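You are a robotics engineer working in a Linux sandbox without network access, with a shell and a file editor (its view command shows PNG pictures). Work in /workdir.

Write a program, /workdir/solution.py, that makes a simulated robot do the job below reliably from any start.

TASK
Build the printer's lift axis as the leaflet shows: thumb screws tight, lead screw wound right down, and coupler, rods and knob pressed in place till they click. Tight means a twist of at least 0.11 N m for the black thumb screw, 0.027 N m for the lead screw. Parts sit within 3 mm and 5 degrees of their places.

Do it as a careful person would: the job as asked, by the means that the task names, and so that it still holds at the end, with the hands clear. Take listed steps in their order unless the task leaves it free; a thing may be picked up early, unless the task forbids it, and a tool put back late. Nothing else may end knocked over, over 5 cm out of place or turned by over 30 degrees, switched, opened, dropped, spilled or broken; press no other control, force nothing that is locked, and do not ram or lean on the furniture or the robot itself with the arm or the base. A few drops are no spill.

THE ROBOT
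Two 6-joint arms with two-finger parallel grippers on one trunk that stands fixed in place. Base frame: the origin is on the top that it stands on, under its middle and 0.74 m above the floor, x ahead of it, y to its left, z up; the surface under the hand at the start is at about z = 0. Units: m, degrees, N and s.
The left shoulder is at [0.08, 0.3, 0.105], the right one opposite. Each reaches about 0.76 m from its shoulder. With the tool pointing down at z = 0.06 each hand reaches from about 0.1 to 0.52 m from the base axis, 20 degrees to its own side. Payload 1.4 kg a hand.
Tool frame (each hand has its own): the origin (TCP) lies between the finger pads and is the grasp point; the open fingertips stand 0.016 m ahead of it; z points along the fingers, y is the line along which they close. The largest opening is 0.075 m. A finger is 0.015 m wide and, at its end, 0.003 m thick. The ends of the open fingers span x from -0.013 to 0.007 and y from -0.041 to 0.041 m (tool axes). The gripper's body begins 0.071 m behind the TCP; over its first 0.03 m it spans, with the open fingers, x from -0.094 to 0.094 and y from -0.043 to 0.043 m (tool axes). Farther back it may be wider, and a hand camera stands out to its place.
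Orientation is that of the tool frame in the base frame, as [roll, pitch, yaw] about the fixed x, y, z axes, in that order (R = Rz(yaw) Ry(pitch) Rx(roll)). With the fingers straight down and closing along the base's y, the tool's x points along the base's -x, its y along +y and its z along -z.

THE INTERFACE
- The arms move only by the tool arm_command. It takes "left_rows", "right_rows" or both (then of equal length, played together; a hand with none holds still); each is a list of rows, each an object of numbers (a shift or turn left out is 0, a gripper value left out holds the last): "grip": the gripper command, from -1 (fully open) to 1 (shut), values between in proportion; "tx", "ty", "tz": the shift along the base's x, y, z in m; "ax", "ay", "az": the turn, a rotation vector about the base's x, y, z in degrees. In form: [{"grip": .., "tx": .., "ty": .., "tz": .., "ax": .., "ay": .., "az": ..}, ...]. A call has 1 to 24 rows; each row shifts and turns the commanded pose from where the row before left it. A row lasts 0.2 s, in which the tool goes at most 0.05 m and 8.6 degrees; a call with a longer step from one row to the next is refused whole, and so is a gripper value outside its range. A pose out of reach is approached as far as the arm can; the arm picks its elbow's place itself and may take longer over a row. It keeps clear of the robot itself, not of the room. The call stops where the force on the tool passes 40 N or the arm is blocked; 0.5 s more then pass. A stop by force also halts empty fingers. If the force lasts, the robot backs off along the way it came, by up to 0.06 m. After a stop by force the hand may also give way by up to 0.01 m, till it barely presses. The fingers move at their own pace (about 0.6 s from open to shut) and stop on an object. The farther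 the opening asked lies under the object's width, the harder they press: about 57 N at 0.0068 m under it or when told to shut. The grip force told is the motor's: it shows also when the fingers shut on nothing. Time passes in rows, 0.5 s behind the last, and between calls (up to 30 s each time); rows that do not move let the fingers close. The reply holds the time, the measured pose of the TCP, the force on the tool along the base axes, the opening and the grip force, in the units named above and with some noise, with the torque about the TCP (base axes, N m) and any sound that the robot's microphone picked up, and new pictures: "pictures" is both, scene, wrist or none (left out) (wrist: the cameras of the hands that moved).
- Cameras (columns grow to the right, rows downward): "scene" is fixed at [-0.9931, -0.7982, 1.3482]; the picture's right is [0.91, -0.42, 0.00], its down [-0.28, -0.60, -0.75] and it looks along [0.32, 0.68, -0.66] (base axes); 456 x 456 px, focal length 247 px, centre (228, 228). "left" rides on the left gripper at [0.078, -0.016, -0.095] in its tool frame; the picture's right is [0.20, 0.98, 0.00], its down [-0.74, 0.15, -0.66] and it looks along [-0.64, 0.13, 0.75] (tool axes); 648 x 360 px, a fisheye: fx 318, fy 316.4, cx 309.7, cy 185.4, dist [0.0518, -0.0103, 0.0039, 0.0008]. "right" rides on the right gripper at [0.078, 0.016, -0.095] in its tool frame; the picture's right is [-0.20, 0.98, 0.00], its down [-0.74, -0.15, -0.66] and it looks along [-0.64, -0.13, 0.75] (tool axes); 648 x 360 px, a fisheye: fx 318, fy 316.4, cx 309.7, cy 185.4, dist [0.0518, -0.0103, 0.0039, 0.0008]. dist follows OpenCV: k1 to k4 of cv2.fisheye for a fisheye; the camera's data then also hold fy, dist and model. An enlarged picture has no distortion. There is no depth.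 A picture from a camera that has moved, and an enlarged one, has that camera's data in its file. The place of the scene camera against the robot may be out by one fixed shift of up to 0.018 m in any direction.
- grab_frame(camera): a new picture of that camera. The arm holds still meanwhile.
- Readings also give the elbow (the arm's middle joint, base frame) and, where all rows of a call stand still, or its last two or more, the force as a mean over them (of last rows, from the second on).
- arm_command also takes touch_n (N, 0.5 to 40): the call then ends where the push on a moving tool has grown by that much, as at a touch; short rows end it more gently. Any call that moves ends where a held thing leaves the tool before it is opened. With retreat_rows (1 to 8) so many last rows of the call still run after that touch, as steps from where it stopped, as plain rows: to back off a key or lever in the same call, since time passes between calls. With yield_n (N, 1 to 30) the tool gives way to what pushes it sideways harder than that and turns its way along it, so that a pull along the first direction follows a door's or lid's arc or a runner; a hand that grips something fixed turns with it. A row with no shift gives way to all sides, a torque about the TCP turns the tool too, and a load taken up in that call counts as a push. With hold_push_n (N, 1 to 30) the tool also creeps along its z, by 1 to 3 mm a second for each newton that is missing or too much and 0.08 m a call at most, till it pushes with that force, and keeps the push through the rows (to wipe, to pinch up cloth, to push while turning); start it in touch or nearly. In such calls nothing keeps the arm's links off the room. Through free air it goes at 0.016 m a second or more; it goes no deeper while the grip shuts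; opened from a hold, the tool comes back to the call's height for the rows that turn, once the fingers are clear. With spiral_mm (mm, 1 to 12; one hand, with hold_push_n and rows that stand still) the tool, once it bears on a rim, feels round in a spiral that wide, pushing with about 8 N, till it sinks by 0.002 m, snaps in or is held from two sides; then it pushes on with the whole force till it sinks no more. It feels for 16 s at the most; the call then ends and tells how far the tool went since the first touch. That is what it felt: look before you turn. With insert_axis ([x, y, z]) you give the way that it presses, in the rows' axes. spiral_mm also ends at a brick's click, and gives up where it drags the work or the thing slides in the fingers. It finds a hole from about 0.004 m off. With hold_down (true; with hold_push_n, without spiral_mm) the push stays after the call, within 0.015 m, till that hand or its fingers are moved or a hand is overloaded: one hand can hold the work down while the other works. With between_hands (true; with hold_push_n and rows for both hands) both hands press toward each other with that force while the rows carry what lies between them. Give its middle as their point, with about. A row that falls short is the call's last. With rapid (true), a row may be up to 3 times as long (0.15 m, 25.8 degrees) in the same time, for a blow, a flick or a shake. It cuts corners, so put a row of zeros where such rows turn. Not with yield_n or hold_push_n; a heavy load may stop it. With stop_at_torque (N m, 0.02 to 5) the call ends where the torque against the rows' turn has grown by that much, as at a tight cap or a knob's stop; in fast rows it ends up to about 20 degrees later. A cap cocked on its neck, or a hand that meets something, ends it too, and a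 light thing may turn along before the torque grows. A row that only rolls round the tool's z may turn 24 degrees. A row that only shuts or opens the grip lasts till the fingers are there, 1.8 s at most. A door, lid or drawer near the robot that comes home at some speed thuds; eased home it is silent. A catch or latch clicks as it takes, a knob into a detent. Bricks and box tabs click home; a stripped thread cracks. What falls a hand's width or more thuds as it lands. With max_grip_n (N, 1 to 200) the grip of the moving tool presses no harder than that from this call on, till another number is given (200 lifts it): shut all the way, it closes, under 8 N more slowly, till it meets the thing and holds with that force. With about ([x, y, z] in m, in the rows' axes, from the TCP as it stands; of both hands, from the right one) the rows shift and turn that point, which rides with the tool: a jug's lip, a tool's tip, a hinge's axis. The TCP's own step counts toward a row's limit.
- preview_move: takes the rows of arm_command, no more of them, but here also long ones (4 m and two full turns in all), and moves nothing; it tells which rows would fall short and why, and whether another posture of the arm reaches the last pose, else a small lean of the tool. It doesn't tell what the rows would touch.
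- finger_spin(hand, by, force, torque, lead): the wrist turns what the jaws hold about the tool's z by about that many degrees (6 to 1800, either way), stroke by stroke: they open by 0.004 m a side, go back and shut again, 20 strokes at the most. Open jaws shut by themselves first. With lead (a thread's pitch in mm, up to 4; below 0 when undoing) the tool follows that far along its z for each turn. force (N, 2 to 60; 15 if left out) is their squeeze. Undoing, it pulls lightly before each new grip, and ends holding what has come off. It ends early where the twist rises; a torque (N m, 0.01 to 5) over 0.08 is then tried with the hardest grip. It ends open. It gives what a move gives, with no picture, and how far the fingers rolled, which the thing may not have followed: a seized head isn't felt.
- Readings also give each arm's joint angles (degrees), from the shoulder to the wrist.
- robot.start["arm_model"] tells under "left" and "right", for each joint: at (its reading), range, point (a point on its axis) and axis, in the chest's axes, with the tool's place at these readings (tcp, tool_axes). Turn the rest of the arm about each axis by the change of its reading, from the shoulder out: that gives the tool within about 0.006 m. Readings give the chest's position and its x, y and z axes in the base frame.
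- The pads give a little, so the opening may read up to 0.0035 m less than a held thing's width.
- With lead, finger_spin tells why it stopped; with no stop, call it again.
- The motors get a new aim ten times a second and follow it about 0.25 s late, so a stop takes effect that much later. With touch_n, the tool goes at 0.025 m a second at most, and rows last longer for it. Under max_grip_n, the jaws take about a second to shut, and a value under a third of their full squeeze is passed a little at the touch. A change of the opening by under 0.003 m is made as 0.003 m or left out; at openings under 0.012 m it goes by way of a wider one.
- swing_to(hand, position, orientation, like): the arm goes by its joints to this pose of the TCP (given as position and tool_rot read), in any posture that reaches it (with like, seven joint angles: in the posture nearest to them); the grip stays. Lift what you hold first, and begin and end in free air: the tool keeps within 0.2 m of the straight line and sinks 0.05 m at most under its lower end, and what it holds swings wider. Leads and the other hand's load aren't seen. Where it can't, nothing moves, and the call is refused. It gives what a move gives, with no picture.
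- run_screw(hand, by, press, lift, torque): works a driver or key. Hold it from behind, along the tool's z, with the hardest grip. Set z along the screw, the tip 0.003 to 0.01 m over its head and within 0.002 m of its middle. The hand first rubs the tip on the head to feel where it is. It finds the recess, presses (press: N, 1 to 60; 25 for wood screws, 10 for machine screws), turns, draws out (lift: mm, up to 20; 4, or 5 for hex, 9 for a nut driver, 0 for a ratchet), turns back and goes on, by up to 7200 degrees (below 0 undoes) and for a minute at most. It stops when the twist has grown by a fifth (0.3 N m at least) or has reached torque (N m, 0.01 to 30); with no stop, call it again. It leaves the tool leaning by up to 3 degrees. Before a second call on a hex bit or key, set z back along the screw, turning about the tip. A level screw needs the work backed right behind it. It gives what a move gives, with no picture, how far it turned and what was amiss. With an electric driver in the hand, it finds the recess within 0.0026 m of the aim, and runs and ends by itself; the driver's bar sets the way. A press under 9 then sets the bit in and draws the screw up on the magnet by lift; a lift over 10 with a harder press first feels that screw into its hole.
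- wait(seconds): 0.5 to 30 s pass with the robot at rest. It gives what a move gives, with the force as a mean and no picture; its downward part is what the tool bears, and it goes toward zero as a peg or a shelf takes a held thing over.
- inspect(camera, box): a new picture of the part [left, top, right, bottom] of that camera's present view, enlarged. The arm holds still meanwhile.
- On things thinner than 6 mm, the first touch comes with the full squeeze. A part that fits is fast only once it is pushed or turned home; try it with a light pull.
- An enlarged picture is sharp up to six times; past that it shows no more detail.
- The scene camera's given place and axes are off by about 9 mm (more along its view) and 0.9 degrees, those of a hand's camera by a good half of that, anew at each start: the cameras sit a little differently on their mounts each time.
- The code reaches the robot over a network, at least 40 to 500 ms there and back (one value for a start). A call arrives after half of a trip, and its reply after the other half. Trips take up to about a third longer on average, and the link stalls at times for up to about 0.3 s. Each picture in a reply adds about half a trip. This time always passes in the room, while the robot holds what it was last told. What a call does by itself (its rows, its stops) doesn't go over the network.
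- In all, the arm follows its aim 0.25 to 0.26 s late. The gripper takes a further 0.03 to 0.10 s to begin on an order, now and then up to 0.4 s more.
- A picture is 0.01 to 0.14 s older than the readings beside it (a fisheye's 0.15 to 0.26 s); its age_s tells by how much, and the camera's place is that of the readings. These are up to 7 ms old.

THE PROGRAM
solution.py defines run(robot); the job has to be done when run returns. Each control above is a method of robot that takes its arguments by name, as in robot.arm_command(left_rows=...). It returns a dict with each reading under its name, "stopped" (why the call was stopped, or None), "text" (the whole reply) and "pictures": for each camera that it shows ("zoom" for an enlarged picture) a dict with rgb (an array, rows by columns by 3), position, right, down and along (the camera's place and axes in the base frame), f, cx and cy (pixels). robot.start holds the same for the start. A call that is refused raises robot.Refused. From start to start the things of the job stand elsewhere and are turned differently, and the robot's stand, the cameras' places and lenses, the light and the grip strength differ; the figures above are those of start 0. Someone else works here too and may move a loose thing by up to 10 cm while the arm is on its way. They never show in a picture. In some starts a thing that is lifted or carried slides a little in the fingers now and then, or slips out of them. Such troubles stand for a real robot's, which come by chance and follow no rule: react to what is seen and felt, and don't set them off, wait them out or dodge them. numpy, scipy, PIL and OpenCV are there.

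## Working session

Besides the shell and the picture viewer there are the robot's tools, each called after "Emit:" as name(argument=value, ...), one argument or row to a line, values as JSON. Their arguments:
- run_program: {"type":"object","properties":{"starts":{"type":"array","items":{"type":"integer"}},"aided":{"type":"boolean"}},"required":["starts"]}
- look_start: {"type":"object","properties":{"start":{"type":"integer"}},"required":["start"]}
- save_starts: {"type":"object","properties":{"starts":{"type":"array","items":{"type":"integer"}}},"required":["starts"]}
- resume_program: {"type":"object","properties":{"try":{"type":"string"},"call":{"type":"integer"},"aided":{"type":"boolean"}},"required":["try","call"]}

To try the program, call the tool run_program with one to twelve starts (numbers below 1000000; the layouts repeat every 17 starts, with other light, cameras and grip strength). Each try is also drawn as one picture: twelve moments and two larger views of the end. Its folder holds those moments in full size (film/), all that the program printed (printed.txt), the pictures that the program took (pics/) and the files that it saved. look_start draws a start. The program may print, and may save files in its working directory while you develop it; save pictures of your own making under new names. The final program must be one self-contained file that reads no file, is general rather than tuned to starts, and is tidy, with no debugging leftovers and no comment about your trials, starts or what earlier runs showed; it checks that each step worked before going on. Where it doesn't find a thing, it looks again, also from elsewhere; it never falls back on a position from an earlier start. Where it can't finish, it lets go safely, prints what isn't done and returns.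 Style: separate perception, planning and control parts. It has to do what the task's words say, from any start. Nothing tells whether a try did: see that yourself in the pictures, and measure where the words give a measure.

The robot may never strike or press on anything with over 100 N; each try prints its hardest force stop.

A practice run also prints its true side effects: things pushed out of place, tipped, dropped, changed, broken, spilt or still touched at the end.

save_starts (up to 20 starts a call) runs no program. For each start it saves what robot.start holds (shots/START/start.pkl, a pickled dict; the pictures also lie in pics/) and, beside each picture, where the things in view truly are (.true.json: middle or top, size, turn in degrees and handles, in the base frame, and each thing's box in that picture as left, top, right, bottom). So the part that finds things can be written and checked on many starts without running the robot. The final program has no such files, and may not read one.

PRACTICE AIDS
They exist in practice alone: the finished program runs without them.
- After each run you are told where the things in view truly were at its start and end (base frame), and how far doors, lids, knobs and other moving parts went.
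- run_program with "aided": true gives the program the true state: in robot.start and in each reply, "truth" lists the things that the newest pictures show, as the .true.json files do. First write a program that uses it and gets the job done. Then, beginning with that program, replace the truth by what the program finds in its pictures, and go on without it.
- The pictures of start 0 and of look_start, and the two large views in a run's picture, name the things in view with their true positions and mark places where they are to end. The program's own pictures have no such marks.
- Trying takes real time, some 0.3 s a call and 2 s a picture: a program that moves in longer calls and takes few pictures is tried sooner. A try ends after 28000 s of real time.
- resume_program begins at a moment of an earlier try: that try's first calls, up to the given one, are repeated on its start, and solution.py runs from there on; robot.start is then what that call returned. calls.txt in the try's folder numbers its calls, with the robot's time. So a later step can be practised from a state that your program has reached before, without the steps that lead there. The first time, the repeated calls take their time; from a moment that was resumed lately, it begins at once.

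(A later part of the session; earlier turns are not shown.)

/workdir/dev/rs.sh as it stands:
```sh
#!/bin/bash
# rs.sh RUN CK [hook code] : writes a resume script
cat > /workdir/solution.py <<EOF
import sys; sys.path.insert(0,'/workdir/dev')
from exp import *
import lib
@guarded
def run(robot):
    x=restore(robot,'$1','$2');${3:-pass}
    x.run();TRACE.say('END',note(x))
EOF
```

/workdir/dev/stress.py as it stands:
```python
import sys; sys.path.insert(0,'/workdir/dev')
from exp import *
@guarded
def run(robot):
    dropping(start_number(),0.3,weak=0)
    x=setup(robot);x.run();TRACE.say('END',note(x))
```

```bash
cd /workdir/dev && grep -c " band " ../runs/0[5-8]*/log.txt | grep -v ":0" | sed 's/.*runs.//; s/.log.txt//' | tr '\n' ' '; ./rs.sh 081_start177 0663 "x.link.take(robot.start);TRACE.calls=854;x.belief.put('rod 1','foot',SEATS['rod 1'].pose,spread(1,1));[a.find_aim() for a in x.hands.arms.values()];x.steps=x.steps[:2]"; cat ../solution.py
```

```text
055_start3:107 063_start131:162 069_start131:3 081_start176:1 081_start177:3 081_start178:1 081_start180:1 import sys; sys.path.insert(0,'/workdir/dev')
from exp import *
import lib
@guarded
def run(robot):
    x=restore(robot,'081_start177','0663');x.link.take(robot.start);TRACE.calls=854;x.belief.put('rod 1','foot',SEATS['rod 1'].pose,spread(1,1));[a.find_aim() for a in x.hands.arms.values()];x.steps=x.steps[:2]
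    x.run();TRACE.say('END',note(x))
```

Emit:
resume_program(
  try="081_start177",
  call=854,
  aided=true,
)

```text
start 177: the program ran to its end; ended at 2019 s after 301 calls; force stops 0; side effects: none; picture: runs/082_start177/film.png
truly, at the start (base frame, m): axis foot middle [0.175, -0.089, 0.023], turned -66.0 degrees; lift motor middle [0.435, -0.056, 0.03], turned 20.0 degrees; motor strap middle [0.376, 0.054, 0.004], turned -66.0 degrees; stop sleeve middle [0.303, 0.121, 0.03], turned -1.0 degrees; brass bushing middle [0.263, 0.204, 0.012], turned -53.0 degrees; lift carriage middle [0.25, -0.268, 0.01], turned 167.0 degrees; top block middle [0.321, -0.128, 0.009], turned 97.0 degrees; black thumb screw middle [0.383, -0.291, 0.009], turned -85.0 degrees; guide rod middle [0.412, -0.186, 0.09], turned 90.0 degrees; black thumb screw middle [0.489, -0.371, 0.009], turned 136.0 degrees; guide rod middle [0.412, -0.225, 0.09], turned 90.0 degrees; lead screw middle [0.412, -0.273, 0.073], turned 91.0 degrees; jog knob middle [0.259, 0.068, 0.009], turned -60.0 degrees; filament drive wheel middle [0.38, 0.322, 0.009], turned 90.0 degrees; output bearing middle [0.317, 0.322, 0.004], turned 90.0 degrees; gearbox cover middle [0.374, 0.409, 0.007], turned -100.0 degrees
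truly, at the end (base frame, m): axis foot middle [0.177, -0.091, 0.023], turned -68.0 degrees; lift motor middle [0.177, -0.091, 0.038], turned -68.0 degrees; motor strap middle [0.177, -0.091, 0.05], turned -68.0 degrees; stop sleeve middle [0.303, 0.121, 0.03], turned -1.0 degrees; brass bushing middle [0.263, 0.204, 0.012], turned -53.0 degrees; stop sleeve middle [0.275, 0.041, 0.01], turned 144.0 degrees; brass bushing middle [0.16, 0.162, 0.012], turned -116.0 degrees; lift carriage middle [0.25, -0.268, 0.01], turned 167.0 degrees; top block middle [0.305, -0.127, 0.009], turned 118.0 degrees; black thumb screw middle [0.206, -0.079, 0.053], turned -9.0 degrees; guide rod middle [0.161, -0.052, 0.093], turned -14.0 degrees; black thumb screw middle [0.148, -0.103, 0.053], turned -103.0 degrees; guide rod middle [0.193, -0.13, 0.093], turned 127.0 degrees; shaft coupler middle [0.177, -0.091, 0.069], turned -69.0 degrees; lead screw middle [0.412, -0.273, 0.073], turned 91.0 degrees; jog knob middle [0.259, 0.068, 0.009], turned -60.0 degrees
The lift axis is built.
```

```bash
cd /workdir && grep -v "settle \|SETTLE\|stage\|press push\|fit#" runs/082_start177/log.txt | cut -c1-190 | head -60
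```

```text
[856 1555] STEP fit the rod 1 cpu 1 rss 124 foot [0.177, -0.091] -68 | rod 1 [0, 0, 0]/180
[856 1555] pressing name=rod 1 hand=right cost=0.9947 tilt=0.0 pinch=[0.    0.    0.108]
[867 1568] gripped name=rod 1 w=0.0089 miss=[-0.   0.9  1.6]
[881 1591] check name=rod 1 seen=True off=[-1.0915  0.2028  0.8735] angle=0.6571
[885 1596] band low=nan high=nan
[888 1600] band low=nan high=nan
[892 1604] band low=nan high=0.015213013
[892 1604] MISHAP Setback the rod 1 does not sit in its place ['fit', 'check']
[894 1607] move name=rod 1 hand=right cost=12.2151 tilt=142.0 pinch=[0.     0.     0.0025] relay=[0.4, -0.031, 0.057]
[903 1626] gripped name=rod 1 w=0.0089 miss=[0.  0.1 0.1]
[907 1633] slippage name=rod 1 found=[6, 6, 6, 6, 4, 4, 5, 5, 5, 6, 7, 7, 2, -1, 0, -5, -2, -3, -5, -5, -3, -2, -6, -4, -2, -3, -4, -1, -2, -2, -5, -2, -3, -5, -2, -2, -4, -2, -3, -3, -4, -1
[915 1649] held name=rod 1 merits=[0.76 0.72 0.71 0.54 0.52 0.7  0.52] changes=[[1, 0, 0, 0, -1, 0], [1, 0, 0, 1, -1, 0], [1, 0, 0, 0, -1, 0], [1, 0, -10, 1, -1, 0], [0, -1, 6, 0, -1, 0], [0
[916 1649] slippage name=rod 1 found=[8, 11, 9, 9, 9, 9, 9, 10, 10, 8, 10, 9, 8, 6, 7, 8, 4, 6, 6, 8, 6, 4, 8, 7, 5, 7, 5, 4, 7, 5, 6, 4, 5, 4, 5, 2, 2, 4, 5, 4, 3, 5, 2, 4, 3, 5, 4, 6, 5, 3
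[920 1659] lowered name=rod 1 height=0.5124 floor=0.0 F=[0.4 0.4 1.4] lat=[0. 0.]
[922 1662] move name=rod 1 hand=left cost=8.4771 tilt=70.0 pinch=[0.    0.    0.108] relay=False
[931 1676] gripped name=rod 1 w=0.0 miss=[ 0.2 -0.1  0.3]
[933 1679] MISHAP Missing the rod 1 is not where it was ['fit', 'fetch', 'take', 'grasp', 'close_on']
[942 1694] hunt name=rod 1 merit=0.4012 change=[20.9 20.9 12.  10.7 -3.9  0. ]
[942 1694] hunt name=rod 1 merit=0.2994 change=[16.2 12.8  1.1  3.  -6.2  0. ]
[942 1694] hunt name=rod 1 merit=0.2994 change=[16.7 14.3  2.2  4.2 -6.  -0. ]
[948 1707] hunt name=rod 1 merit=0.6559 change=[14.2 11.1  2.7  6.1 -0.7 -0.2]
[952 1713] roll name=rod 1 way=[[1.8453 1.0859 0.    ]] took=[3.6]
[955 1716] band low=0.20477962 high=-0.33214664
[958 1721] hunt name=rod 1 merit=0.5385 change=[ 0.4 11.6  1.1  6.4  0.1  2.5]
[959 1721] band low=0.0809927 high=nan
[962 1726] hunt name=rod 1 merit=0.2683 change=[  2.7 -21.5  -1.6 -14.4  -1.   -5.2]
[962 1726] hunt name=rod 1 merit=0.2542 change=[  1.9 -29.    0.6 -17.2  -0.8  -6.1]
[962 1726] hunt name=rod 1 merit=0.229 change=[  2.1 -17.2  -2.1 -12.1  -0.7  -4.5]
[963 1726] hunt name=rod 1 merit=0.5016 change=[  0.7 -38.9   4.4 -23.1  -1.4  -8.6]
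[964 1726] band low=0.20095634 high=-0.84754944
[964 1726] move name=rod 1 hand=left cost=13.5527 tilt=105.0 pinch=[0.0048 0.     0.0987] relay=[0.456, 0.251, 0.005]
[967 1733] hunt name=rod 1 merit=0.3175 change=[  0.7 -24.2   2.1 -11.1  -0.1   4. ]
[967 1733] hunt name=rod 1 merit=0.3103 change=[ -0.4 -17.   -1.   -0.9   0.    0.3]
[967 1733] hunt name=rod 1 merit=0.303 change=[ -4.  -22.8 -12.2  -6.   -0.2   2.1]
[968 1733] hunt name=rod 1 merit=0.6418 change=[ -2.  -32.8  -5.2 -10.9  -0.    3.8]
[974 1740] hunt name=rod 1 merit=0.4312 change=[-0.  -7.1 -2.2 -2.1 -0.1  0.8]
[974 1740] hunt name=rod 1 merit=0.4273 change=[-0.1 -6.9 -0.2 -2.   0.   0.8]
[974 1740] hunt name=rod 1 merit=0.4167 change=[ 3.6 -1.  11.1 -0.5  0.2  0.2]
[975 1743] MISHAP Missing the rod 1 is not where it was ['fit', 'fetch', 'take', 'grasp']
[982 1751] hunt name=rod 1 merit=0.7444 change=[-9.8 -2.6 17.2  0.7  8.3  0.1]
[986 1758] roll name=rod 1 way=[[0.3183 0.0865 0.    ]] took=[3.6]
[989 1760] band low=0.08671379 high=-1.0450516
[989 1760] move name=rod 1 hand=left cost=8.0495 tilt=60.0 pinch=[0.0043 0.     0.1105] relay=False
[996 1772] gripped name=rod 1 w=0.0089 miss=[-1.5  0.7  0.8]
[1001 1781] slippage name=rod 1 found=[5, 8, 16, 52, 52, 10, 16, 18, 14, 13, 11, 15, 15, 13, 11, 10, 16, 9, 16, 14, 13, 10, 3, 0, 1]
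[1002 1781]   reply arm_command {} stopped in row 4 (left hand): the held thing left the tool; the commanded pose is now the measured one []
[1002 1784] MISHAP Setback the left arm stopped: stopped in row 4 (left hand): the held thing left the tool; the commanded pose is now the measured one ['fit', 'put', 'arrive', 'approach', '
[1015 1808] bar merit=0.694 middle=[0.39  0.051 0.007] way=[ 0.1  -0.99  0.02]
[1015 1808] bar merit=0.3031 middle=[ 0.508 -0.135  0.005] way=[-0.05  1.    0.03]
[1015 1808] bar merit=0.3324 middle=[0.507 0.057 0.004] way=[-0.04  1.    0.01]
[1023 1822] roll name=rod 1 way=[[-0.0166 -0.0016  0.    ]] took=[3.6]
[1026 1824] band low=-0.93021727 high=-0.02844429
[1026 1824] move name=rod 1 hand=left cost=12.9076 tilt=90.0 pinch=[0.005 0.    0.116] relay=[0.479, 0.195, 0.005]
[1034 1836] gripped name=rod 1 w=0.0089 miss=[-0.1  0.7 -0.3]
[1038 1845] slippage name=rod 1 found=[15, 5, 7, 49, 17, 9, 8, 10, 11, 6, 9, 11, 11, 11, 14, 4, 11, 7, 9, 4, 2, 6, 4]
[1043 1851] held name=rod 1 merits=[0.5  0.77 0.8  0.79 0.78 0.79 0.74] changes=[[0, 0, 0, 0, 0, 0], [0, 0, 4, 0, 1, 1], [-1, 0, 4, 0, 1, 0], [-1, 0, 4, 0, 1, 0], [0, 0, 4, 0, 1, 0], [-1, 0,
[1044 1851] slippage name=rod 1 found=[2, -4, -4, 1, 47, 5, -2, -3, 4, 5, -7, -7, -2, -5, -2, -9, -8, 3, -1, 5, 1, 0, 5, 4, 3]
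[1049 1861] lowered name=rod 1 height=-0.2377 floor=0.0 F=[-0.7 -0.7  0.2] lat=[ 0.1 -0.2]
[1051 1864] move name=rod 1 hand=left cost=9.27 tilt=70.0 pinch=[0.0047 0.     0.1177] relay=False
[1069 1886] gripped name=rod 1 w=0.0089 miss=[1.2 0.1 0.8]
```

```bash
cd /workdir/dev && ./rs.sh 081_start182 0354 "x.link.take(robot.start);TRACE.calls=369;[a.find_aim() for a in x.hands.arms.values()];x.belief.put('screw 2','base',shift(0.437,-0.046,0.1),spread(1,1));x.finder.search('screw 2');x.steps=x.steps[:1]"
```

```text
(no output)
```

Emit:
resume_program(
  try="081_start182",
  call=369,
  aided=true,
)

```text
start 182: the program ran to its end; ended at 731 s after 89 calls; force stops 0; side effects: none; picture: runs/083_start182/film.png
truly, at the start (base frame, m): axis foot middle [0.292, -0.062, 0.023], turned -71.0 degrees; lift motor middle [0.427, -0.01, 0.03], turned 23.0 degrees; stop sleeve middle [0.334, 0.166, 0.03], turned 111.0 degrees; stop sleeve middle [0.408, 0.241, 0.03], turned 136.0 degrees; brass bushing middle [0.263, 0.207, 0.012], turned 90.0 degrees; lift carriage middle [0.249, -0.215, 0.01], turned 137.0 degrees; top block middle [0.26, -0.348, 0.009], turned 64.0 degrees; black thumb screw middle [0.453, -0.262, 0.009], turned 38.0 degrees; guide rod middle [0.412, -0.136, 0.09], turned 90.0 degrees; black thumb screw middle [0.445, -0.309, 0.009], turned 90.0 degrees; guide rod middle [0.412, -0.178, 0.09], turned 90.0 degrees; shaft coupler middle [0.312, 0.073, 0.01], turned 65.0 degrees; lead screw middle [0.412, -0.22, 0.073], turned 90.0 degrees; jog knob middle [0.319, 0.119, 0.009], turned 175.0 degrees; filament drive wheel middle [0.38, 0.372, 0.009], turned 90.0 degrees; output bearing middle [0.317, 0.372, 0.004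], turned 90.0 degrees
truly, at the end (base frame, m): axis foot middle [0.292, -0.062, 0.023], turned -72.0 degrees; lift motor middle [0.292, -0.062, 0.038], turned 108.0 degrees; motor strap middle [0.292, -0.062, 0.05], turned -71.0 degrees; stop sleeve middle [0.334, 0.166, 0.03], turned 111.0 degrees; stop sleeve middle [0.408, 0.241, 0.03], turned 136.0 degrees; brass bushing middle [0.263, 0.207, 0.012], turned 90.0 degrees; lift carriage middle [0.249, -0.215, 0.01], turned 137.0 degrees; top block middle [0.26, -0.348, 0.009], turned 64.0 degrees; black thumb screw middle [0.322, -0.052, 0.058], turned 45.0 degrees; shaft coupler middle [0.313, 0.074, 0.009], turned 35.0 degrees; lead screw middle [0.412, -0.22, 0.073], turned 90.0 degrees; jog knob middle [0.319, 0.119, 0.009], turned 175.0 degrees; ring gear middle [0.264, 0.476, 0.015], turned -82.0 degrees; output carrier middle [0.247, 0.385, 0.018], turned -105.0 degrees; output bearing middle [0.317, 0.372, 0.004], turned 90.0 degrees; gearbox cover middle [0.374, 0.459, 0.007], turned -100.0 degrees
The lift axis is built.
```

```bash
cd /workdir/dev && grep -v "settle \|SETTLE\|stage\|press push\|fit#" ../runs/083_start182/log.txt | cut -c1-170 | head -40; ./rs.sh 081_start180 1137 "x.link.take(robot.start);TRACE.calls=1153;[a.find_aim() for a in x.hands.arms.values()];x.belief.put('bushing 2','base',shift(0.199,-0.086,0.18),spread(1,1));x.finder.search('bushing 2');x.steps=x.steps[:1]"
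```

```text
[382 626] identify name=screw 2 merits=[(0.86, 180, 180), (0.8, 90, -168), (0.79, 90, -168), (0.79, 75, -166)]
[382 626] roll name=screw 2 way=None took=[]
[382 626] STEP fit the screw 2 cpu 3 rss 191 foot [0.292, -0.062] -71 | strap [0, 0, 0]/0 | screw 1 [0, 0, 5]/0
[382 626] move name=screw 2 hand=right cost=12.3356 tilt=142.0 pinch=[0.     0.     0.0025] relay=[0.142, -0.048, 0.018]
[390 640] gripped name=screw 2 w=0.0033 miss=[-0.4  0.3 -0. ]
[400 657] lowered name=screw 2 height=0.2248 floor=0.0 F=[ 0.2 -1.1  3. ] lat=[-0.6 -0.7]
[402 660] move name=screw 2 hand=left cost=8.7245 tilt=70.0 pinch=[-0.0033  0.      0.0282] relay=False
[411 674] gripped name=screw 2 w=0.0155 miss=[ 0.7 -0.1 -0.5]
[424 691] held name=screw 2 merits=[0.71 0.83 0.81 0.61 0.85 0.66 0.65] changes=[[2, 0, 1, 0, -5, 0], [8, 0, 2, 0, -16, 0], [8, 0, 2, 0, -16, 0], [11, 1, 2, 1, -15, 1], [
[425 695] MISHAP Setback the screw 2 has slid in the fingers ['fit', 'put', 'lower', 'enter', 'look']
[438 704] held name=screw 2 merits=[0.91 0.88 0.87 0.88 0.87 0.87 0.87] changes=[[1, 0, 0, 0, -1, 0], [1, 0, 0, 0, 0, -1], [1, 0, 0, 0, -1, 0], [1, 0, 0, 0, -1, 1], [1, 0
[444 714] enter name=screw 2 attempt=0 push=0.0 past=3.6176 F=[0.9 0.4 1.5]
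[446 716] lowered name=screw 2 height=5.3723 floor=5.3 F=[-1.7  1.5  3.4] lat=[ 0.4 -0.3]
[450 719] check name=strap seen=True off=[-0.0754  0.0345  0.0006] angle=0.3678
[452 719] check name=screw 2 seen=True off=[-0.3099 -0.1717  5.2037] angle=0.2571
[458 731] END foot [0.292, -0.062] -72 | screw 1 [0, 0, 5]/0 | screw 2 [1, 0, 5]/0
```

Emit:
resume_program(
  try="081_start180",
  call=1153,
  aided=true,
)

```text
start 180: the program ran to its end; ended at 1975 s after 91 calls; force stops 0; side effects: none; picture: runs/084_start180/film.png
truly, at the start (base frame, m): axis foot middle [0.245, -0.085, 0.023], turned -101.0 degrees; lift motor middle [0.132, -0.071, 0.03], turned -133.0 degrees; stop sleeve middle [0.432, -0.326, 0.03], turned -118.0 degrees; stop sleeve middle [0.365, -0.042, 0.03], turned -116.0 degrees; lift carriage middle [0.262, -0.354, 0.01], turned -31.0 degrees; top block middle [0.224, -0.233, 0.009], turned -163.0 degrees; black thumb screw middle [0.418, -0.24, 0.009], turned -160.0 degrees; guide rod middle [0.362, -0.136, 0.09], turned 90.0 degrees; black thumb screw middle [0.38, -0.375, 0.009], turned -90.0 degrees; guide rod middle [0.362, -0.178, 0.09], turned 90.0 degrees; shaft coupler middle [0.333, 0.055, 0.01], turned -90.0 degrees; lead screw middle [0.362, -0.22, 0.073], turned 90.0 degrees; jog knob middle [0.258, 0.119, 0.009], turned -17.0 degrees; filament drive wheel middle [0.33, 0.372, 0.009], turned 90.0 degrees; output bearing middle [0.267, 0.372, 0.004], turned 90.0 degrees; gearbox cover middle [0.324, 0.459, 0.007], turned -100.0 degrees
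truly, at the end (base frame, m): axis foot middle [0.245, -0.086, 0.023], turned -101.0 degrees; stop sleeve middle [0.253, -0.045, 0.058], turned 142.0 degrees; brass bushing middle [0.237, -0.127, 0.101], turned -20.0 degrees; lift carriage middle [0.245, -0.086, 0.098], turned 79.0 degrees; top block middle [0.224, -0.233, 0.009], turned -163.0 degrees; guide rod middle [0.237, -0.127, 0.093], turned 109.0 degrees; shaft coupler middle [0.245, -0.086, 0.069], turned -73.0 degrees; lead screw middle [0.362, -0.22, 0.073], turned 90.0 degrees; jog knob middle [0.258, 0.119, 0.009], turned -17.0 degrees; ring gear middle [0.214, 0.476, 0.015], turned -82.0 degrees; output bearing middle [0.267, 0.372, 0.004], turned 90.0 degrees; gearbox cover middle [0.324, 0.459, 0.007], turned -100.0 degrees; filament drive wheel middle [0.33, 0.372, 0.009], turned 90.0 degrees; leaflet middle [0.541, 0.6, 0.133], turned -90.0 degrees
The lift axis is built.
```

```bash
cd /workdir/dev && grep -v "settle \|SETTLE\|stage\|press push\|fit#" ../runs/084_start180/log.txt | cut -c1-170 | head -40
```

```text
[1167 1848] identify name=bushing 2 merits=[(0.73, 180, 180), (0.73, 180, 180), (0.73, 180, 180), (0.69, 180, 180)]
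[1167 1848] roll name=bushing 2 way=None took=[]
[1167 1848] STEP fit the bushing 2 cpu 6 rss 196 foot [0.245, -0.086] -101 | carriage [0, 0, 0]/0 | bushing 1 [0, 0, 0]/0
[1167 1848] move name=bushing 2 hand=left cost=10.8986 tilt=135.0 pinch=[0.     0.     0.0025] relay=[0.325, 0.176, 0.017]
[1179 1878] gripped name=bushing 2 w=0.0135 miss=[ 1.2 -2.8  2. ]
[1188 1893] lowered name=bushing 2 height=-0.9409 floor=0.0 F=[ 0.9 -0.9  1.8] lat=[ 0.5 -0.3]
[1190 1895] move name=bushing 2 hand=left cost=7.2966 tilt=70.0 pinch=[0.     0.     0.0205] relay=False
[1196 1905] hunt name=bushing 2 merit=0.3956 change=[ 1.9  0.8 -5.5 -7.6 -0.  -2.6]
[1196 1905] hunt name=bushing 2 merit=0.388 change=[ 1.9  0.9 -5.6 -7.1 -0.  -2.5]
[1196 1905] hunt name=bushing 2 merit=0.388 change=[ 1.8  0.8 -5.5 -7.3 -0.  -2.5]
[1197 1905] hunt name=bushing 2 merit=0.3956 change=[ 1.9  0.6 -5.6 -7.8 -0.  -2.6]
[1197 1905] hunt name=bushing 2 merit=0.3956 change=[ 1.9  0.6 -5.5 -7.9 -0.1 -2.9]
[1197 1905] hunt name=bushing 2 merit=0.3948 change=[ 1.8  0.6 -5.6 -7.9  0.1 -2.5]
[1197 1905] MISHAP Missing the bushing 2 is not where it was ['fit', 'fetch', 'take', 'grasp']
[1201 1911] identify name=bushing 2 merits=[(0.83, 78, 95), (0.83, 78, 94), (0.83, 78, 94), (0.82, 78, 95)]
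[1205 1918] roll name=bushing 2 way=[[-0.0496 -0.1042  0.    ]] took=[3.2]
[1205 1918] move name=bushing 2 hand=left cost=4.2412 tilt=50.0 pinch=[0.     0.     0.0205] relay=False
[1212 1927] gripped name=bushing 2 w=0.0198 miss=[-0.6 -0.3  0.7]
[1223 1943] held name=bushing 2 merits=[0.87 0.71 0.71 0.71 0.84 0.85 0.85] changes=[[-1, 0, 0, 0, 2, 0], [-1, 0, 0, 0, 1, 0], [-1, 0, 0, 0, 1, 0], [-1, 0, 0, -1, 1, 0], 
[1227 1950] enter name=bushing 2 attempt=0 push=0.0 past=3.0097 F=[1.3 0.3 1.9]
[1234 1960] lowered name=bushing 2 height=15.2832 floor=15.0 F=[ 0.3 -0.1  0.4] lat=[0.1 0.3]
[1237 1962] check name=bushing 2 seen=True off=[-0.1113 -0.3569  0.2705] angle=0.5699
[1244 1975] END foot [0.245, -0.086] -101 | bushing 1 [0, 0, 0]/0 | bushing 2 [0, 0, 0]/0
```

```bash
cd /workdir/dev && python3 build.py && cp ../solution.py built_085.py && sed -i 's/0.3,weak=0/0.4,weak=0/' stress.py && cp stress.py ../solution.py; find ../runs -name '*.ck' -delete; df -h /workdir | tail -1
```

```text
lines 3776 unused []
longest line 130 over 130: 0
/dev/vda        252G   31G   51G  38% /
```

Emit:
run_program(
  starts=[184,185,186,187,188,189,190,191],
  aided=true,
)

```text
start 184: the program ran to its end; ended at 3578 s after 1876 calls; force stops 0; side effects: la rod0 on the floor; picture: runs/085_start184/film.png
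truly, at the start (base frame, m): axis foot middle [0.308, -0.264, 0.023], turned 26.0 degrees; lift motor middle [0.29, 0.095, 0.03], turned -24.0 degrees; motor strap middle [0.263, 0.177, 0.004], turned -89.0 degrees; stop sleeve middle [0.17, -0.069, 0.03], turned 131.0 degrees; brass bushing middle [0.357, 0.17, 0.012], turned 96.0 degrees; stop sleeve middle [0.139, 0.149, 0.03], turned -102.0 degrees; brass bushing middle [0.376, 0.268, 0.012], turned 160.0 degrees; lift carriage middle [0.424, 0.05, 0.01], turned -178.0 degrees; top block middle [0.224, 0.012, 0.009], turned 172.0 degrees; black thumb screw middle [0.373, -0.157, 0.009], turned 63.0 degrees; guide rod middle [0.412, -0.036, 0.09], turned 90.0 degrees; black thumb screw middle [0.458, -0.191, 0.009], turned -91.0 degrees; guide rod middle [0.412, -0.078, 0.09], turned 90.0 degrees; lead screw middle [0.412, -0.12, 0.073], turned 90.0 degrees; jog knob middle [0.422, 0.35, 0.009], turned 91.0 degrees; filament drive wheel middle [0.38, 0.472, 0.009], turned 90.0 degrees
truly, at the end (base frame, m): axis foot middle [0.309, -0.264, 0.023], turned 27.0 degrees; lift motor middle [0.309, -0.265, 0.038], turned 117.0 degrees; motor strap middle [0.308, -0.264, 0.05], turned -154.0 degrees; stop sleeve middle [0.17, -0.069, 0.03], turned 131.0 degrees; brass bushing middle [0.357, 0.17, 0.012], turned 96.0 degrees; stop sleeve middle [0.139, 0.149, 0.03], turned -102.0 degrees; brass bushing middle [0.376, 0.268, 0.012], turned 160.0 degrees; lift carriage middle [0.424, 0.05, 0.01], turned -178.0 degrees; top block middle [0.224, 0.012, 0.009], turned 172.0 degrees; guide rod middle [0.441, -0.395, -0.735], turned 93.0 degrees; black thumb screw middle [0.323, -0.292, 0.053], turned -72.0 degrees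; guide rod middle [0.412, -0.078, 0.09], turned 90.0 degrees; shaft coupler middle [0.309, -0.265, 0.069], turned 131.0 degrees; lead screw middle [0.412, -0.12, 0.073], turned 90.0 degrees; jog knob middle [0.422, 0.35, 0.009], turned 91.0 degrees; output carrier middle [0.247, 0.485, 0.018], turned -105.0 degrees
Stopped, as the rod 1 is not to be found. Not done: fit the rod 1, fit the rod 2, fit the sleeve 1, fit the sleeve 2, fit the carriage, fit the bushing 1, fit the bushing 2, seat the bushings, fit the lead screw, wind the lead screw down, fit the top block, fit the knob

start 185: the program ran to its end; ended at 1388 s after 767 calls; force stops 0; side effects: none; picture: runs/085_start185/film.png
truly, at the start (base frame, m): axis foot middle [0.187, -0.082, 0.023], turned -114.0 degrees; lift motor middle [0.314, -0.128, 0.03], turned -39.0 degrees; motor strap middle [0.267, 0.126, 0.004], turned -77.0 degrees; stop sleeve middle [0.08, 0.098, 0.03], turned -170.0 degrees; brass bushing middle [0.397, -0.039, 0.012], turned -85.0 degrees; stop sleeve middle [0.388, 0.001, 0.03], turned -69.0 degrees; brass bushing middle [0.369, 0.148, 0.012], turned -170.0 degrees; lift carriage middle [0.158, -0.254, 0.01], turned -89.0 degrees; top block middle [0.292, 0.062, 0.009], turned 1.0 degrees; black thumb screw middle [0.333, -0.243, 0.009], turned 134.0 degrees; guide rod middle [0.412, -0.136, 0.09], turned 90.0 degrees; black thumb screw middle [0.383, -0.342, 0.009], turned 155.0 degrees; guide rod middle [0.412, -0.178, 0.09], turned 90.0 degrees; shaft coupler middle [0.244, 0.206, 0.01], turned -128.0 degrees; lead screw middle [0.412, -0.22, 0.073], turned 90.0 degrees; jog knob middle [0.395, 0.239, 0.009], turned -93.0 degrees
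truly, at the end (base frame, m): axis foot middle [0.187, -0.082, 0.023], turned -114.0 degrees; lift motor middle [0.187, -0.082, 0.038], turned -24.0 degrees; motor strap middle [0.187, -0.082, 0.05], turned -114.0 degrees; stop sleeve middle [0.08, 0.098, 0.03], turned -170.0 degrees; brass bushing middle [0.397, -0.039, 0.012], turned -85.0 degrees; stop sleeve middle [0.388, 0.001, 0.03], turned -69.0 degrees; brass bushing middle [0.369, 0.148, 0.012], turned -170.0 degrees; lift carriage middle [0.158, -0.254, 0.01], turned -89.0 degrees; top block middle [0.292, 0.062, 0.009], turned 1.0 degrees; black thumb screw middle [0.463, -0.196, 0.008], turned 122.0 degrees; guide rod middle [0.412, -0.178, 0.09], turned 90.0 degrees; lead screw middle [0.412, -0.22, 0.073], turned 90.0 degrees; jog knob middle [0.395, 0.239, 0.009], turned -93.0 degrees; ring gear middle [0.264, 0.476, 0.015], turned -82.0 degrees; gearbox cover middle [0.374, 0.459, 0.007], turned -100.0 degrees; filament drive wheel middle [0.38, 0.372, 0.009], turned 90.0 degrees
Stopped, as the screw 2 is not where it was. Not done: fit the screw 2, run screw 1 in, tighten screw 2, tighten screw 1, fit the coupler, fit the rod 1, fit the rod 2, fit the sleeve 1, fit the sleeve 2, fit the carriage, fit the bushing 1, fit the bushing 2, seat the bushings, fit the lead screw, wind the lead screw down, fit the top block, fit the knob

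start 186: the program ran to its end; ended at 2566 s after 1519 calls; force stops 0; side effects: none; picture: runs/085_start186/film.png
truly, at the start (base frame, m): axis foot middle [0.219, 0.089, 0.023], turned -162.0 degrees; motor strap middle [0.352, 0.25, 0.004], turned -70.0 degrees; stop sleeve middle [0.327, -0.09, 0.03], turned -162.0 degrees; brass bushing middle [0.385, 0.102, 0.012], turned -127.0 degrees; stop sleeve middle [0.301, 0.378, 0.03], turned -69.0 degrees; brass bushing middle [0.407, 0.184, 0.012], turned -72.0 degrees; lift carriage middle [0.323, -0.183, 0.01], turned -24.0 degrees; top block middle [0.205, -0.094, 0.009], turned 109.0 degrees; black thumb screw middle [0.455, -0.169, 0.009], turned -60.0 degrees; guide rod middle [0.412, -0.036, 0.09], turned 90.0 degrees; black thumb screw middle [0.446, -0.259, 0.009], turned -146.0 degrees; guide rod middle [0.412, -0.078, 0.09], turned 90.0 degrees; shaft coupler middle [0.279, 0.23, 0.01], turned 37.0 degrees; lead screw middle [0.412, -0.12, 0.073], turned 90.0 degrees; jog knob middle [0.456, 0.167, 0.009], turned -62.0 degrees; filament drive wheel middle [0.38, 0.472, 0.009], turned 90.0 degrees
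truly, at the end (base frame, m): axis foot middle [0.219, 0.087, 0.023], turned -159.0 degrees; lift motor middle [0.219, 0.087, 0.038], turned -69.0 degrees; motor strap middle [0.219, 0.087, 0.05], turned -159.0 degrees; stop sleeve middle [0.258, 0.102, 0.058], turned 82.0 degrees; brass bushing middle [0.18, 0.072, 0.101], turned 137.0 degrees; brass bushing middle [0.258, 0.102, 0.101], turned -89.0 degrees; lift carriage middle [0.219, 0.087, 0.098], turned 21.0 degrees; top block middle [0.219, 0.087, 0.175], turned 21.0 degrees; black thumb screw middle [0.23, 0.058, 0.053], turned -142.0 degrees; guide rod middle [0.258, 0.102, 0.093], turned -145.0 degrees; black thumb screw middle [0.208, 0.116, 0.053], turned 87.0 degrees; lead screw middle [0.219, 0.087, 0.138], turned -81.0 degrees; jog knob middle [0.219, 0.087, 0.202], turned -124.0 degrees
The lift axis is built.

start 187: the program ran to its end; ended at 3960 s after 2280 calls; force stops 0; side effects: none; picture: runs/085_start187/film.png
truly, at the start (base frame, m): axis foot middle [0.156, 0.019, 0.023], turned -165.0 degrees; lift motor middle [0.309, 0.166, 0.03], turned 72.0 degrees; stop sleeve middle [0.326, 0.059, 0.03], turned -61.0 degrees; stop sleeve middle [0.282, -0.007, 0.03], turned -164.0 degrees; brass bushing middle [0.234, -0.089, 0.012], turned -109.0 degrees; lift carriage middle [0.134, -0.15, 0.01], turned -134.0 degrees; top block middle [0.26, -0.348, 0.009], turned 107.0 degrees; black thumb screw middle [0.379, -0.193, 0.009], turned -34.0 degrees; guide rod middle [0.312, -0.086, 0.09], turned 90.0 degrees; black thumb screw middle [0.36, -0.27, 0.009], turned -49.0 degrees; guide rod middle [0.312, -0.128, 0.09], turned 90.0 degrees; shaft coupler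 middle [0.281, 0.059, 0.01], turned 1.0 degrees; lead screw middle [0.312, -0.17, 0.073], turned 90.0 degrees; jog knob middle [0.261, 0.246, 0.009], turned 16.0 degrees; leaflet middle [0.49, 0.155, 0.133], turned -96.0 degrees; filament drive wheel middle [0.28, 0.422, 0.009], turned 90.0 degrees
truly, at the end (base frame, m): axis foot middle [0.172, -0.002, 0.023], turned -149.0 degrees; lift motor middle [0.173, -0.002, 0.038], turned 31.0 degrees; motor strap middle [0.172, -0.002, 0.05], turned -149.0 degrees; brass bushing middle [0.032, 0.071, 0.012], turned 126.0 degrees; brass bushing middle [0.234, -0.089, 0.012], turned -109.0 degrees; lift carriage middle [0.129, -0.157, 0.01], turned -132.0 degrees; top block middle [0.26, -0.348, 0.009], turned 107.0 degrees; black thumb screw middle [0.188, -0.029, 0.053], turned 101.0 degrees; guide rod middle [0.225, -0.039, 0.005], turned 135.0 degrees; black thumb screw middle [0.156, 0.025, 0.053], turned 70.0 degrees; shaft coupler middle [0.173, -0.002, 0.069], turned 43.0 degrees; output bearing middle [0.217, 0.422, 0.004], turned 90.0 degrees; output carrier middle [0.147, 0.435, 0.018], turned -105.0 degrees; ring gear middle [0.164, 0.526, 0.015], turned -82.0 degrees; gearbox cover middle [0.274, 0.509, 0.007], turned -100.0 degrees; leaflet middle [0.496, 0.65, 0.133], turned -91.0 degrees
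Stopped, as the rod 1 is not to be found. Not done: fit the rod 1, fit the rod 2, fit the sleeve 1, fit the sleeve 2, fit the carriage, fit the bushing 1, fit the bushing 2, seat the bushings, fit the lead screw, wind the lead screw down, fit the top block, fit the knob

start 188: the program ran to its end; ended at 3844 s after 2077 calls; force stops 0; side effects: none; picture: runs/085_start188/film.png
truly, at the start (base frame, m): axis foot middle [0.179, 0.1, 0.023], turned -87.0 degrees; lift motor middle [0.118, -0.152, 0.03], turned -88.0 degrees; motor strap middle [0.274, 0.284, 0.004], turned -68.0 degrees; stop sleeve middle [0.285, -0.005, 0.03], turned 16.0 degrees; brass bushing middle [0.366, 0.159, 0.012], turned -54.0 degrees; stop sleeve middle [0.348, 0.11, 0.03], turned 104.0 degrees; brass bushing middle [0.271, 0.131, 0.012], turned -177.0 degrees; lift carriage middle [0.226, -0.231, 0.01], turned -39.0 degrees; top block middle [0.125, -0.04, 0.009], turned 153.0 degrees; black thumb screw middle [0.362, -0.162, 0.026], turned 90.0 degrees; guide rod middle [0.362, -0.036, 0.09], turned 90.0 degrees; black thumb screw middle [0.408, -0.217, 0.006], turned -22.0 degrees; guide rod middle [0.362, -0.078, 0.09], turned 90.0 degrees; shaft coupler middle [0.259, 0.2, 0.01], turned 31.0 degrees; lead screw middle [0.362, -0.12, 0.073], turned 90.0 degrees; jog knob middle [0.248, 0.379, 0.009], turned 66.0 degrees
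truly, at the end (base frame, m): axis foot middle [0.179, 0.099, 0.023], turned -89.0 degrees; lift motor middle [0.179, 0.098, 0.038], turned -179.0 degrees; motor strap middle [0.179, 0.099, 0.05], turned -89.0 degrees; stop sleeve middle [0.179, 0.057, 0.058], turned 111.0 degrees; brass bushing middle [0.179, 0.057, 0.101], turned -83.0 degrees; brass bushing middle [0.178, 0.141, 0.101], turned 170.0 degrees; lift carriage middle [0.179, 0.099, 0.098], turned 91.0 degrees; top block middle [0.124, -0.04, 0.009], turned 149.0 degrees; black thumb screw middle [0.148, 0.098, 0.053], turned -61.0 degrees; guide rod middle [0.178, 0.141, 0.093], turned 121.0 degrees; black thumb screw middle [0.21, 0.099, 0.053], turned -149.0 degrees; guide rod middle [0.179, 0.057, 0.093], turned 120.0 degrees; lead screw middle [0.337, -0.095, 0.068], turned 99.0 degrees; jog knob middle [0.248, 0.379, 0.009], turned 66.0 degrees; output carrier middle [0.197, 0.485, 0.018], turned -105.0 degrees; output bearing middle [0.267, 0.472, 0.004], turned 90.0 degrees
Stopped, as the lead screw is not where it was. Not done: fit the lead screw, wind the lead screw down, fit the top block, fit the knob

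start 189: the program ran to its end; ended at 814 s after 473 calls; force stops 0; side effects: none; picture: runs/085_start189/film.png
truly, at the start (base frame, m): axis foot middle [0.227, -0.158, 0.023], turned -140.0 degrees; lift motor middle [0.373, -0.055, 0.03], turned 119.0 degrees; motor strap middle [0.31, 0.124, 0.004], turned -93.0 degrees; stop sleeve middle [0.394, 0.019, 0.03], turned 170.0 degrees; brass bushing middle [0.501, -0.245, 0.012], turned -14.0 degrees; lift carriage middle [0.301, -0.311, 0.01], turned -157.0 degrees; top block middle [0.527, -0.382, 0.009], turned -41.0 degrees; black thumb screw middle [0.412, -0.312, 0.026], turned 90.0 degrees; guide rod middle [0.412, -0.186, 0.09], turned 90.0 degrees; black thumb screw middle [0.418, -0.405, 0.009], turned -134.0 degrees; guide rod middle [0.412, -0.225, 0.09], turned 90.0 degrees; shaft coupler middle [0.353, 0.227, 0.01], turned 21.0 degrees; lead screw middle [0.412, -0.273, 0.073], turned 91.0 degrees; jog knob middle [0.405, 0.178, 0.009], turned 43.0 degrees; filament drive wheel middle [0.38, 0.322, 0.009], turned 90.0 degrees; output bearing middle [0.317, 0.322, 0.004], turned 90.0 degrees
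truly, at the end (base frame, m): axis foot middle [0.227, -0.158, 0.023], turned -140.0 degrees; lift motor middle [0.459, -0.13, 0.021], turned -57.0 degrees; motor strap middle [0.31, 0.124, 0.004], turned -93.0 degrees; stop sleeve middle [0.271, -0.011, 0.03], turned -104.0 degrees; brass bushing middle [0.212, -0.048, 0.012], turned -91.0 degrees; stop sleeve middle [0.394, 0.019, 0.03], turned 170.0 degrees; brass bushing middle [0.501, -0.245, 0.012], turned -14.0 degrees; lift carriage middle [0.301, -0.311, 0.01], turned -157.0 degrees; top block middle [0.527, -0.382, 0.009], turned -41.0 degrees; black thumb screw middle [0.412, -0.312, 0.026], turned 90.0 degrees; guide rod middle [0.412, -0.186, 0.09], turned 90.0 degrees; black thumb screw middle [0.418, -0.405, 0.009], turned -134.0 degrees; guide rod middle [0.412, -0.228, 0.09], turned 90.0 degrees; shaft coupler middle [0.353, 0.227, 0.01], turned 21.0 degrees; lead screw middle [0.412, -0.273, 0.073], turned 91.0 degrees; output carrier middle [0.247, 0.335, 0.018], turned -105.0 degrees
Stopped, as the motor is not where it was. Not done: fit the motor, fit the strap, fit the screw 1, fit the screw 2, run screw 1 in, tighten screw 2, tighten screw 1, fit the coupler, fit the rod 1, fit the rod 2, fit the sleeve 1, fit the sleeve 2, fit the carriage, fit the bushing 1, fit the bushing 2, seat the bushings, fit the lead screw, wind the lead screw down, fit the top block, fit the knob

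start 190: the program ran to its end; ended at 1764 s after 1087 calls; force stops 0; side effects: none; picture: runs/085_start190/film.png
truly, at the start (base frame, m): axis foot middle [0.283, -0.061, 0.023], turned -80.0 degrees; lift motor middle [0.391, 0.055, 0.03], turned -92.0 degrees; motor strap middle [0.255, 0.181, 0.004], turned -116.0 degrees; stop sleeve middle [0.231, -0.181, 0.03], turned -173.0 degrees; stop sleeve middle [0.191, 0.071, 0.03], turned -48.0 degrees; brass bushing middle [0.386, -0.072, 0.012], turned 156.0 degrees; lift carriage middle [0.284, -0.264, 0.01], turned -143.0 degrees; top block middle [0.067, -0.129, 0.009], turned -137.0 degrees; black thumb screw middle [0.412, -0.262, 0.026], turned 90.0 degrees; guide rod middle [0.412, -0.136, 0.09], turned 90.0 degrees; black thumb screw middle [0.406, -0.354, 0.009], turned -76.0 degrees; guide rod middle [0.412, -0.178, 0.09], turned 90.0 degrees; shaft coupler middle [0.268, 0.073, 0.01], turned 39.0 degrees; lead screw middle [0.412, -0.22, 0.073], turned 90.0 degrees; jog knob middle [0.318, 0.083, 0.009], turned 126.0 degrees; filament drive wheel middle [0.38, 0.372, 0.009], turned 90.0 degrees
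truly, at the end (base frame, m): axis foot middle [0.283, -0.061, 0.023], turned -80.0 degrees; motor strap middle [0.292, -0.027, 0.042], turned 89.0 degrees; stop sleeve middle [0.231, -0.181, 0.03], turned -173.0 degrees; stop sleeve middle [0.191, 0.071, 0.03], turned -48.0 degrees; lift carriage middle [0.284, -0.264, 0.01], turned -143.0 degrees; top block middle [0.067, -0.129, 0.009], turned -137.0 degrees; black thumb screw middle [0.412, -0.262, 0.026], turned 90.0 degrees; black thumb screw middle [0.406, -0.354, 0.009], turned -76.0 degrees; guide rod middle [0.412, -0.178, 0.09], turned 90.0 degrees; lead screw middle [0.412, -0.22, 0.073], turned 90.0 degrees; ring gear middle [0.264, 0.476, 0.015], turned -82.0 degrees; output carrier middle [0.247, 0.385, 0.018], turned -105.0 degrees; output bearing middle [0.317, 0.372, 0.004], turned 90.0 degrees; gearbox cover middle [0.374, 0.459, 0.007], turned -100.0 degrees; filament drive wheel middle [0.38, 0.372, 0.009], turned 90.0 degrees; planet carrier middle [0.247, 0.715, 0.014], turned -70.0 degrees
Stopped, as the strap is not to be found. Not done: fit the strap, fit the screw 1, fit the screw 2, run screw 1 in, tighten screw 2, tighten screw 1, fit the coupler, fit the rod 1, fit the rod 2, fit the sleeve 1, fit the sleeve 2, fit the carriage, fit the bushing 1, fit the bushing 2, seat the bushings, fit the lead screw, wind the lead screw down, fit the top block, fit the knob

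start 191: the program ran to its end; ended at 2661 s after 1697 calls; force stops 0; side effects: none; picture: runs/085_start191/film.png
truly, at the start (base frame, m): axis foot middle [0.255, 0.019, 0.023], turned -4.0 degrees; lift motor middle [0.376, 0.099, 0.03], turned 2.0 degrees; motor strap middle [0.3, 0.17, 0.004], turned -71.0 degrees; stop sleeve middle [0.265, -0.079, 0.03], turned 115.0 degrees; brass bushing middle [0.27, -0.143, 0.012], turned 23.0 degrees; lift carriage middle [0.164, -0.142, 0.01], turned 51.0 degrees; top block middle [0.259, -0.244, 0.009], turned -92.0 degrees; black thumb screw middle [0.325, -0.248, 0.006], turned 180.0 degrees; guide rod middle [0.362, -0.086, 0.09], turned 90.0 degrees; black thumb screw middle [0.444, -0.27, 0.009], turned -124.0 degrees; guide rod middle [0.362, -0.128, 0.09], turned 90.0 degrees; lead screw middle [0.362, -0.17, 0.073], turned 90.0 degrees; jog knob middle [0.346, 0.254, 0.009], turned 24.0 degrees; filament drive wheel middle [0.33, 0.422, 0.009], turned 90.0 degrees; output bearing middle [0.267, 0.422, 0.004], turned 90.0 degrees; gearbox cover middle [0.324, 0.509, 0.007], turned -100.0 degrees
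truly, at the end (base frame, m): axis foot middle [0.254, 0.019, 0.023], turned -4.0 degrees; lift motor middle [0.255, 0.018, 0.038], turned -4.0 degrees; motor strap middle [0.254, 0.019, 0.05], turned 176.0 degrees; stop sleeve middle [0.212, 0.021, 0.058], turned 40.0 degrees; brass bushing middle [0.213, 0.021, 0.101], turned 107.0 degrees; lift carriage middle [0.255, 0.018, 0.098], turned 176.0 degrees; top block middle [0.255, 0.019, 0.175], turned -4.0 degrees; guide rod middle [0.296, 0.016, 0.093], turned 34.0 degrees; lead screw middle [0.255, 0.018, 0.138], turned 117.0 degrees; jog knob middle [0.255, 0.018, 0.202], turned -11.0 degrees; output carrier middle [0.197, 0.435, 0.018], turned -105.0 degrees; ring gear middle [0.214, 0.526, 0.015], turned -82.0 degrees; filament drive wheel middle [0.33, 0.422, 0.009], turned 90.0 degrees; gearbox cover middle [0.324, 0.509, 0.007], turned -100.0 degrees; planet carrier middle [0.197, 0.765, 0.014], turned -70.0 degrees; leaflet middle [0.541, 0.65, 0.133], turned -90.0 degrees
The lift axis is built.
```

```bash
cd /workdir/dev && cp built_079.py ../solution.py; python3 hl.py 085 | cut -c1-150 | uniq -f1 -c | grep -v " held \|heard\|left the tool ,"
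```

```text
      1 == 085_start184
      1 [708] DROP rod 1 from [ 0.437 -0.17   0.058] foot [ 0.307 -0.267]
      1 [767] !! fit the rod 1 : Missing the rod 1 is not where it was fit, fetch, take, grasp]
     12 [909] !! fit the rod 1 : the rod 1 is not to be found , refind, search, scour]
      1 [1876 3578] END foot [0.309, -0.264] 27 | screw 2 [0, 0, 0]/0 | coupler [0, -1, -1]/0
      1 == 085_start185
      1 [145] DROP motor from [ 0.285 -0.033  0.107] foot [ 0.192 -0.085]
      1 [251] DROP strap from [0.266 0.042 0.068] foot [ 0.191 -0.085]
      1 [325] DROP screw 1 from [ 0.325 -0.214  0.12 ] foot [ 0.191 -0.085]
      1 [391] !! fit the screw 1 : the screw 1 has slid in the fingers put, lower, enter, look]
      1 [428] DROP screw 2 from [ 0.423 -0.206  0.247] foot [ 0.19  -0.085]
     13 [469] !! fit the screw 2 : Missing the screw 2 is not where it was fit, fetch]
      1 [767 1388] END foot [0.187, -0.082] -114 | strap [0, 0, 0]/0 | screw 1 [-1, 0, 5]/0
      1 == 085_start186
      1 [680] DROP rod 2 from [0.219 0.064 0.095] foot [0.217 0.089]
      1 [695] !! fit the rod 2 : the rod 2 has slid in the fingers put, lower, enter, look]
      1 [704] review name=rod 2 pinch=[ 0.0021 -0.0001  0.1335] tilt=19.6776 at=[0.1775 0.0724 0.0447] hole=None
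      1 [833] !! fit the sleeve 2 : the sleeve 2 sticks above its place fit, put, lower]
      1 [906] DROP bushing 1 from [0.329 0.084 0.128] foot [0.217 0.09 ]
      1 [971] DROP bushing 2 from [ 0.326 -0.175  0.077] foot [0.218 0.089]
      1 [1045] DROP lead screw from [0.328 0.013 0.101] foot [0.218 0.089]
      1 [1195] !! fit the lead screw : the lead screw has slid in the fingers put, lower, enter, look]
      1 [1204] review name=lead screw pinch=[-0.0029  0.0005  0.0784] tilt=81.9696 at=[0.2117 0.0971 0.1208] hole=None
      1 [1426] DROP knob from [0.268 0.072 0.232] foot [0.218 0.089]
      1 [1519 2566] END foot [0.219, 0.087] -159 | top block [0, 0, 0]/0 | knob [0, 0, 0]/0
      1 == 085_start187
      1 [182] DROP motor from [0.274 0.11  0.052] foot [ 0.169 -0.007]
      1 [249] !! fit the strap : Missing the strap is not where it was fit, fetch, take, grasp]
      1 [322] DROP screw 1 from [ 0.415 -0.252  0.045] foot [ 0.169 -0.007]
      1 [370] !! fit the screw 1 : the screw 1 has slid in the fingers put, lower, enter, look]
      1 [373] !! fit the screw 1 : BadGrasp the screw 1 cannot reach its place in this grasp fit, put, __init__]
      1 [418] !! fit the screw 1 : the screw 1 has slid in the fingers put, lower, enter, look]
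      1 [895] DROP rod 1 from [0.295 0.028 0.114] foot [ 0.169 -0.005]
      1 [1085] !! fit the rod 1 : the rod 1 is not to be found , refind, search, scour]
      2 [1193] !! fit the rod 1 : Missing the rod 1 is not where it was fit, fetch]
     10 [1430] !! fit the rod 1 : the rod 1 is not to be found , refind, search, scour]
      1 [2280 3960] END foot [0.172, -0.002] -149 | screw 2 [0, 0, 0]/0 | coupler [1, 0, -1]/0
      1 == 085_start188
      1 [147] DROP motor from [ 0.187 -0.013  0.069] foot [0.175 0.1  ]
      1 [703] DROP rod 2 from [0.257 0.067 0.111] foot [0.178 0.1  ]
      1 [811] DROP sleeve 1 from [0.375 0.069 0.093] foot [0.178 0.1  ]
      1 [860] !! fit the sleeve 1 : the sleeve 1 sticks above its place fit, put, lower]
      1 [1147] DROP lead screw from [ 0.343 -0.095  0.063] foot [0.178 0.099]
     13 [1267] !! fit the lead screw : Missing the lead screw is not where it was fit, fetch]
      1 [2077 3844] END foot [0.179, 0.099] -89 | bushing 1 [0, 0, 0]/0 | bushing 2 [-1, 0, 0]/0
      1 == 085_start189
     13 [220] !! fit the motor : Missing the motor is not where it was fit, fetch]
      1 [473 814] END foot [0.227, -0.158] -140 |
      1 == 085_start190
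      1 [158] DROP strap from [ 0.292 -0.033  0.084] foot [ 0.283 -0.057]
     13 [273] !! fit the strap : the strap is not to be found , refind, search, scour]
      1 [1087 1764] END foot [0.283, -0.061] -80 | motor [1, 0, 0]/0
      1 == 085_start191
      1 [212] DROP screw 1 from [ 0.432 -0.13   0.237] foot [0.254 0.019]
      1 [240] !! fit the screw 1 : Missing the screw 1 is not where it was fit, fetch, take, grasp]
      1 [326] !! fit the screw 1 : the screw 1 has slid in the fingers put, lower, enter, look]
      1 [772] !! fit the coupler : the coupler has slid in the fingers put, lower, enter, look]
      1 [857] DROP rod 1 from [0.313 0.022 0.054] foot [0.253 0.019]
      1 [918] !! fit the rod 1 : Missing the rod 1 is not where it was fit, fetch, take, grasp]
      1 [1601] DROP top block from [ 0.28  -0.209  0.093] foot [0.255 0.019]
      1 [1697 2661] END foot [0.254, 0.019] -4 | top block [1, 0, -1]/0 | knob [1, -1, 0]/0
```

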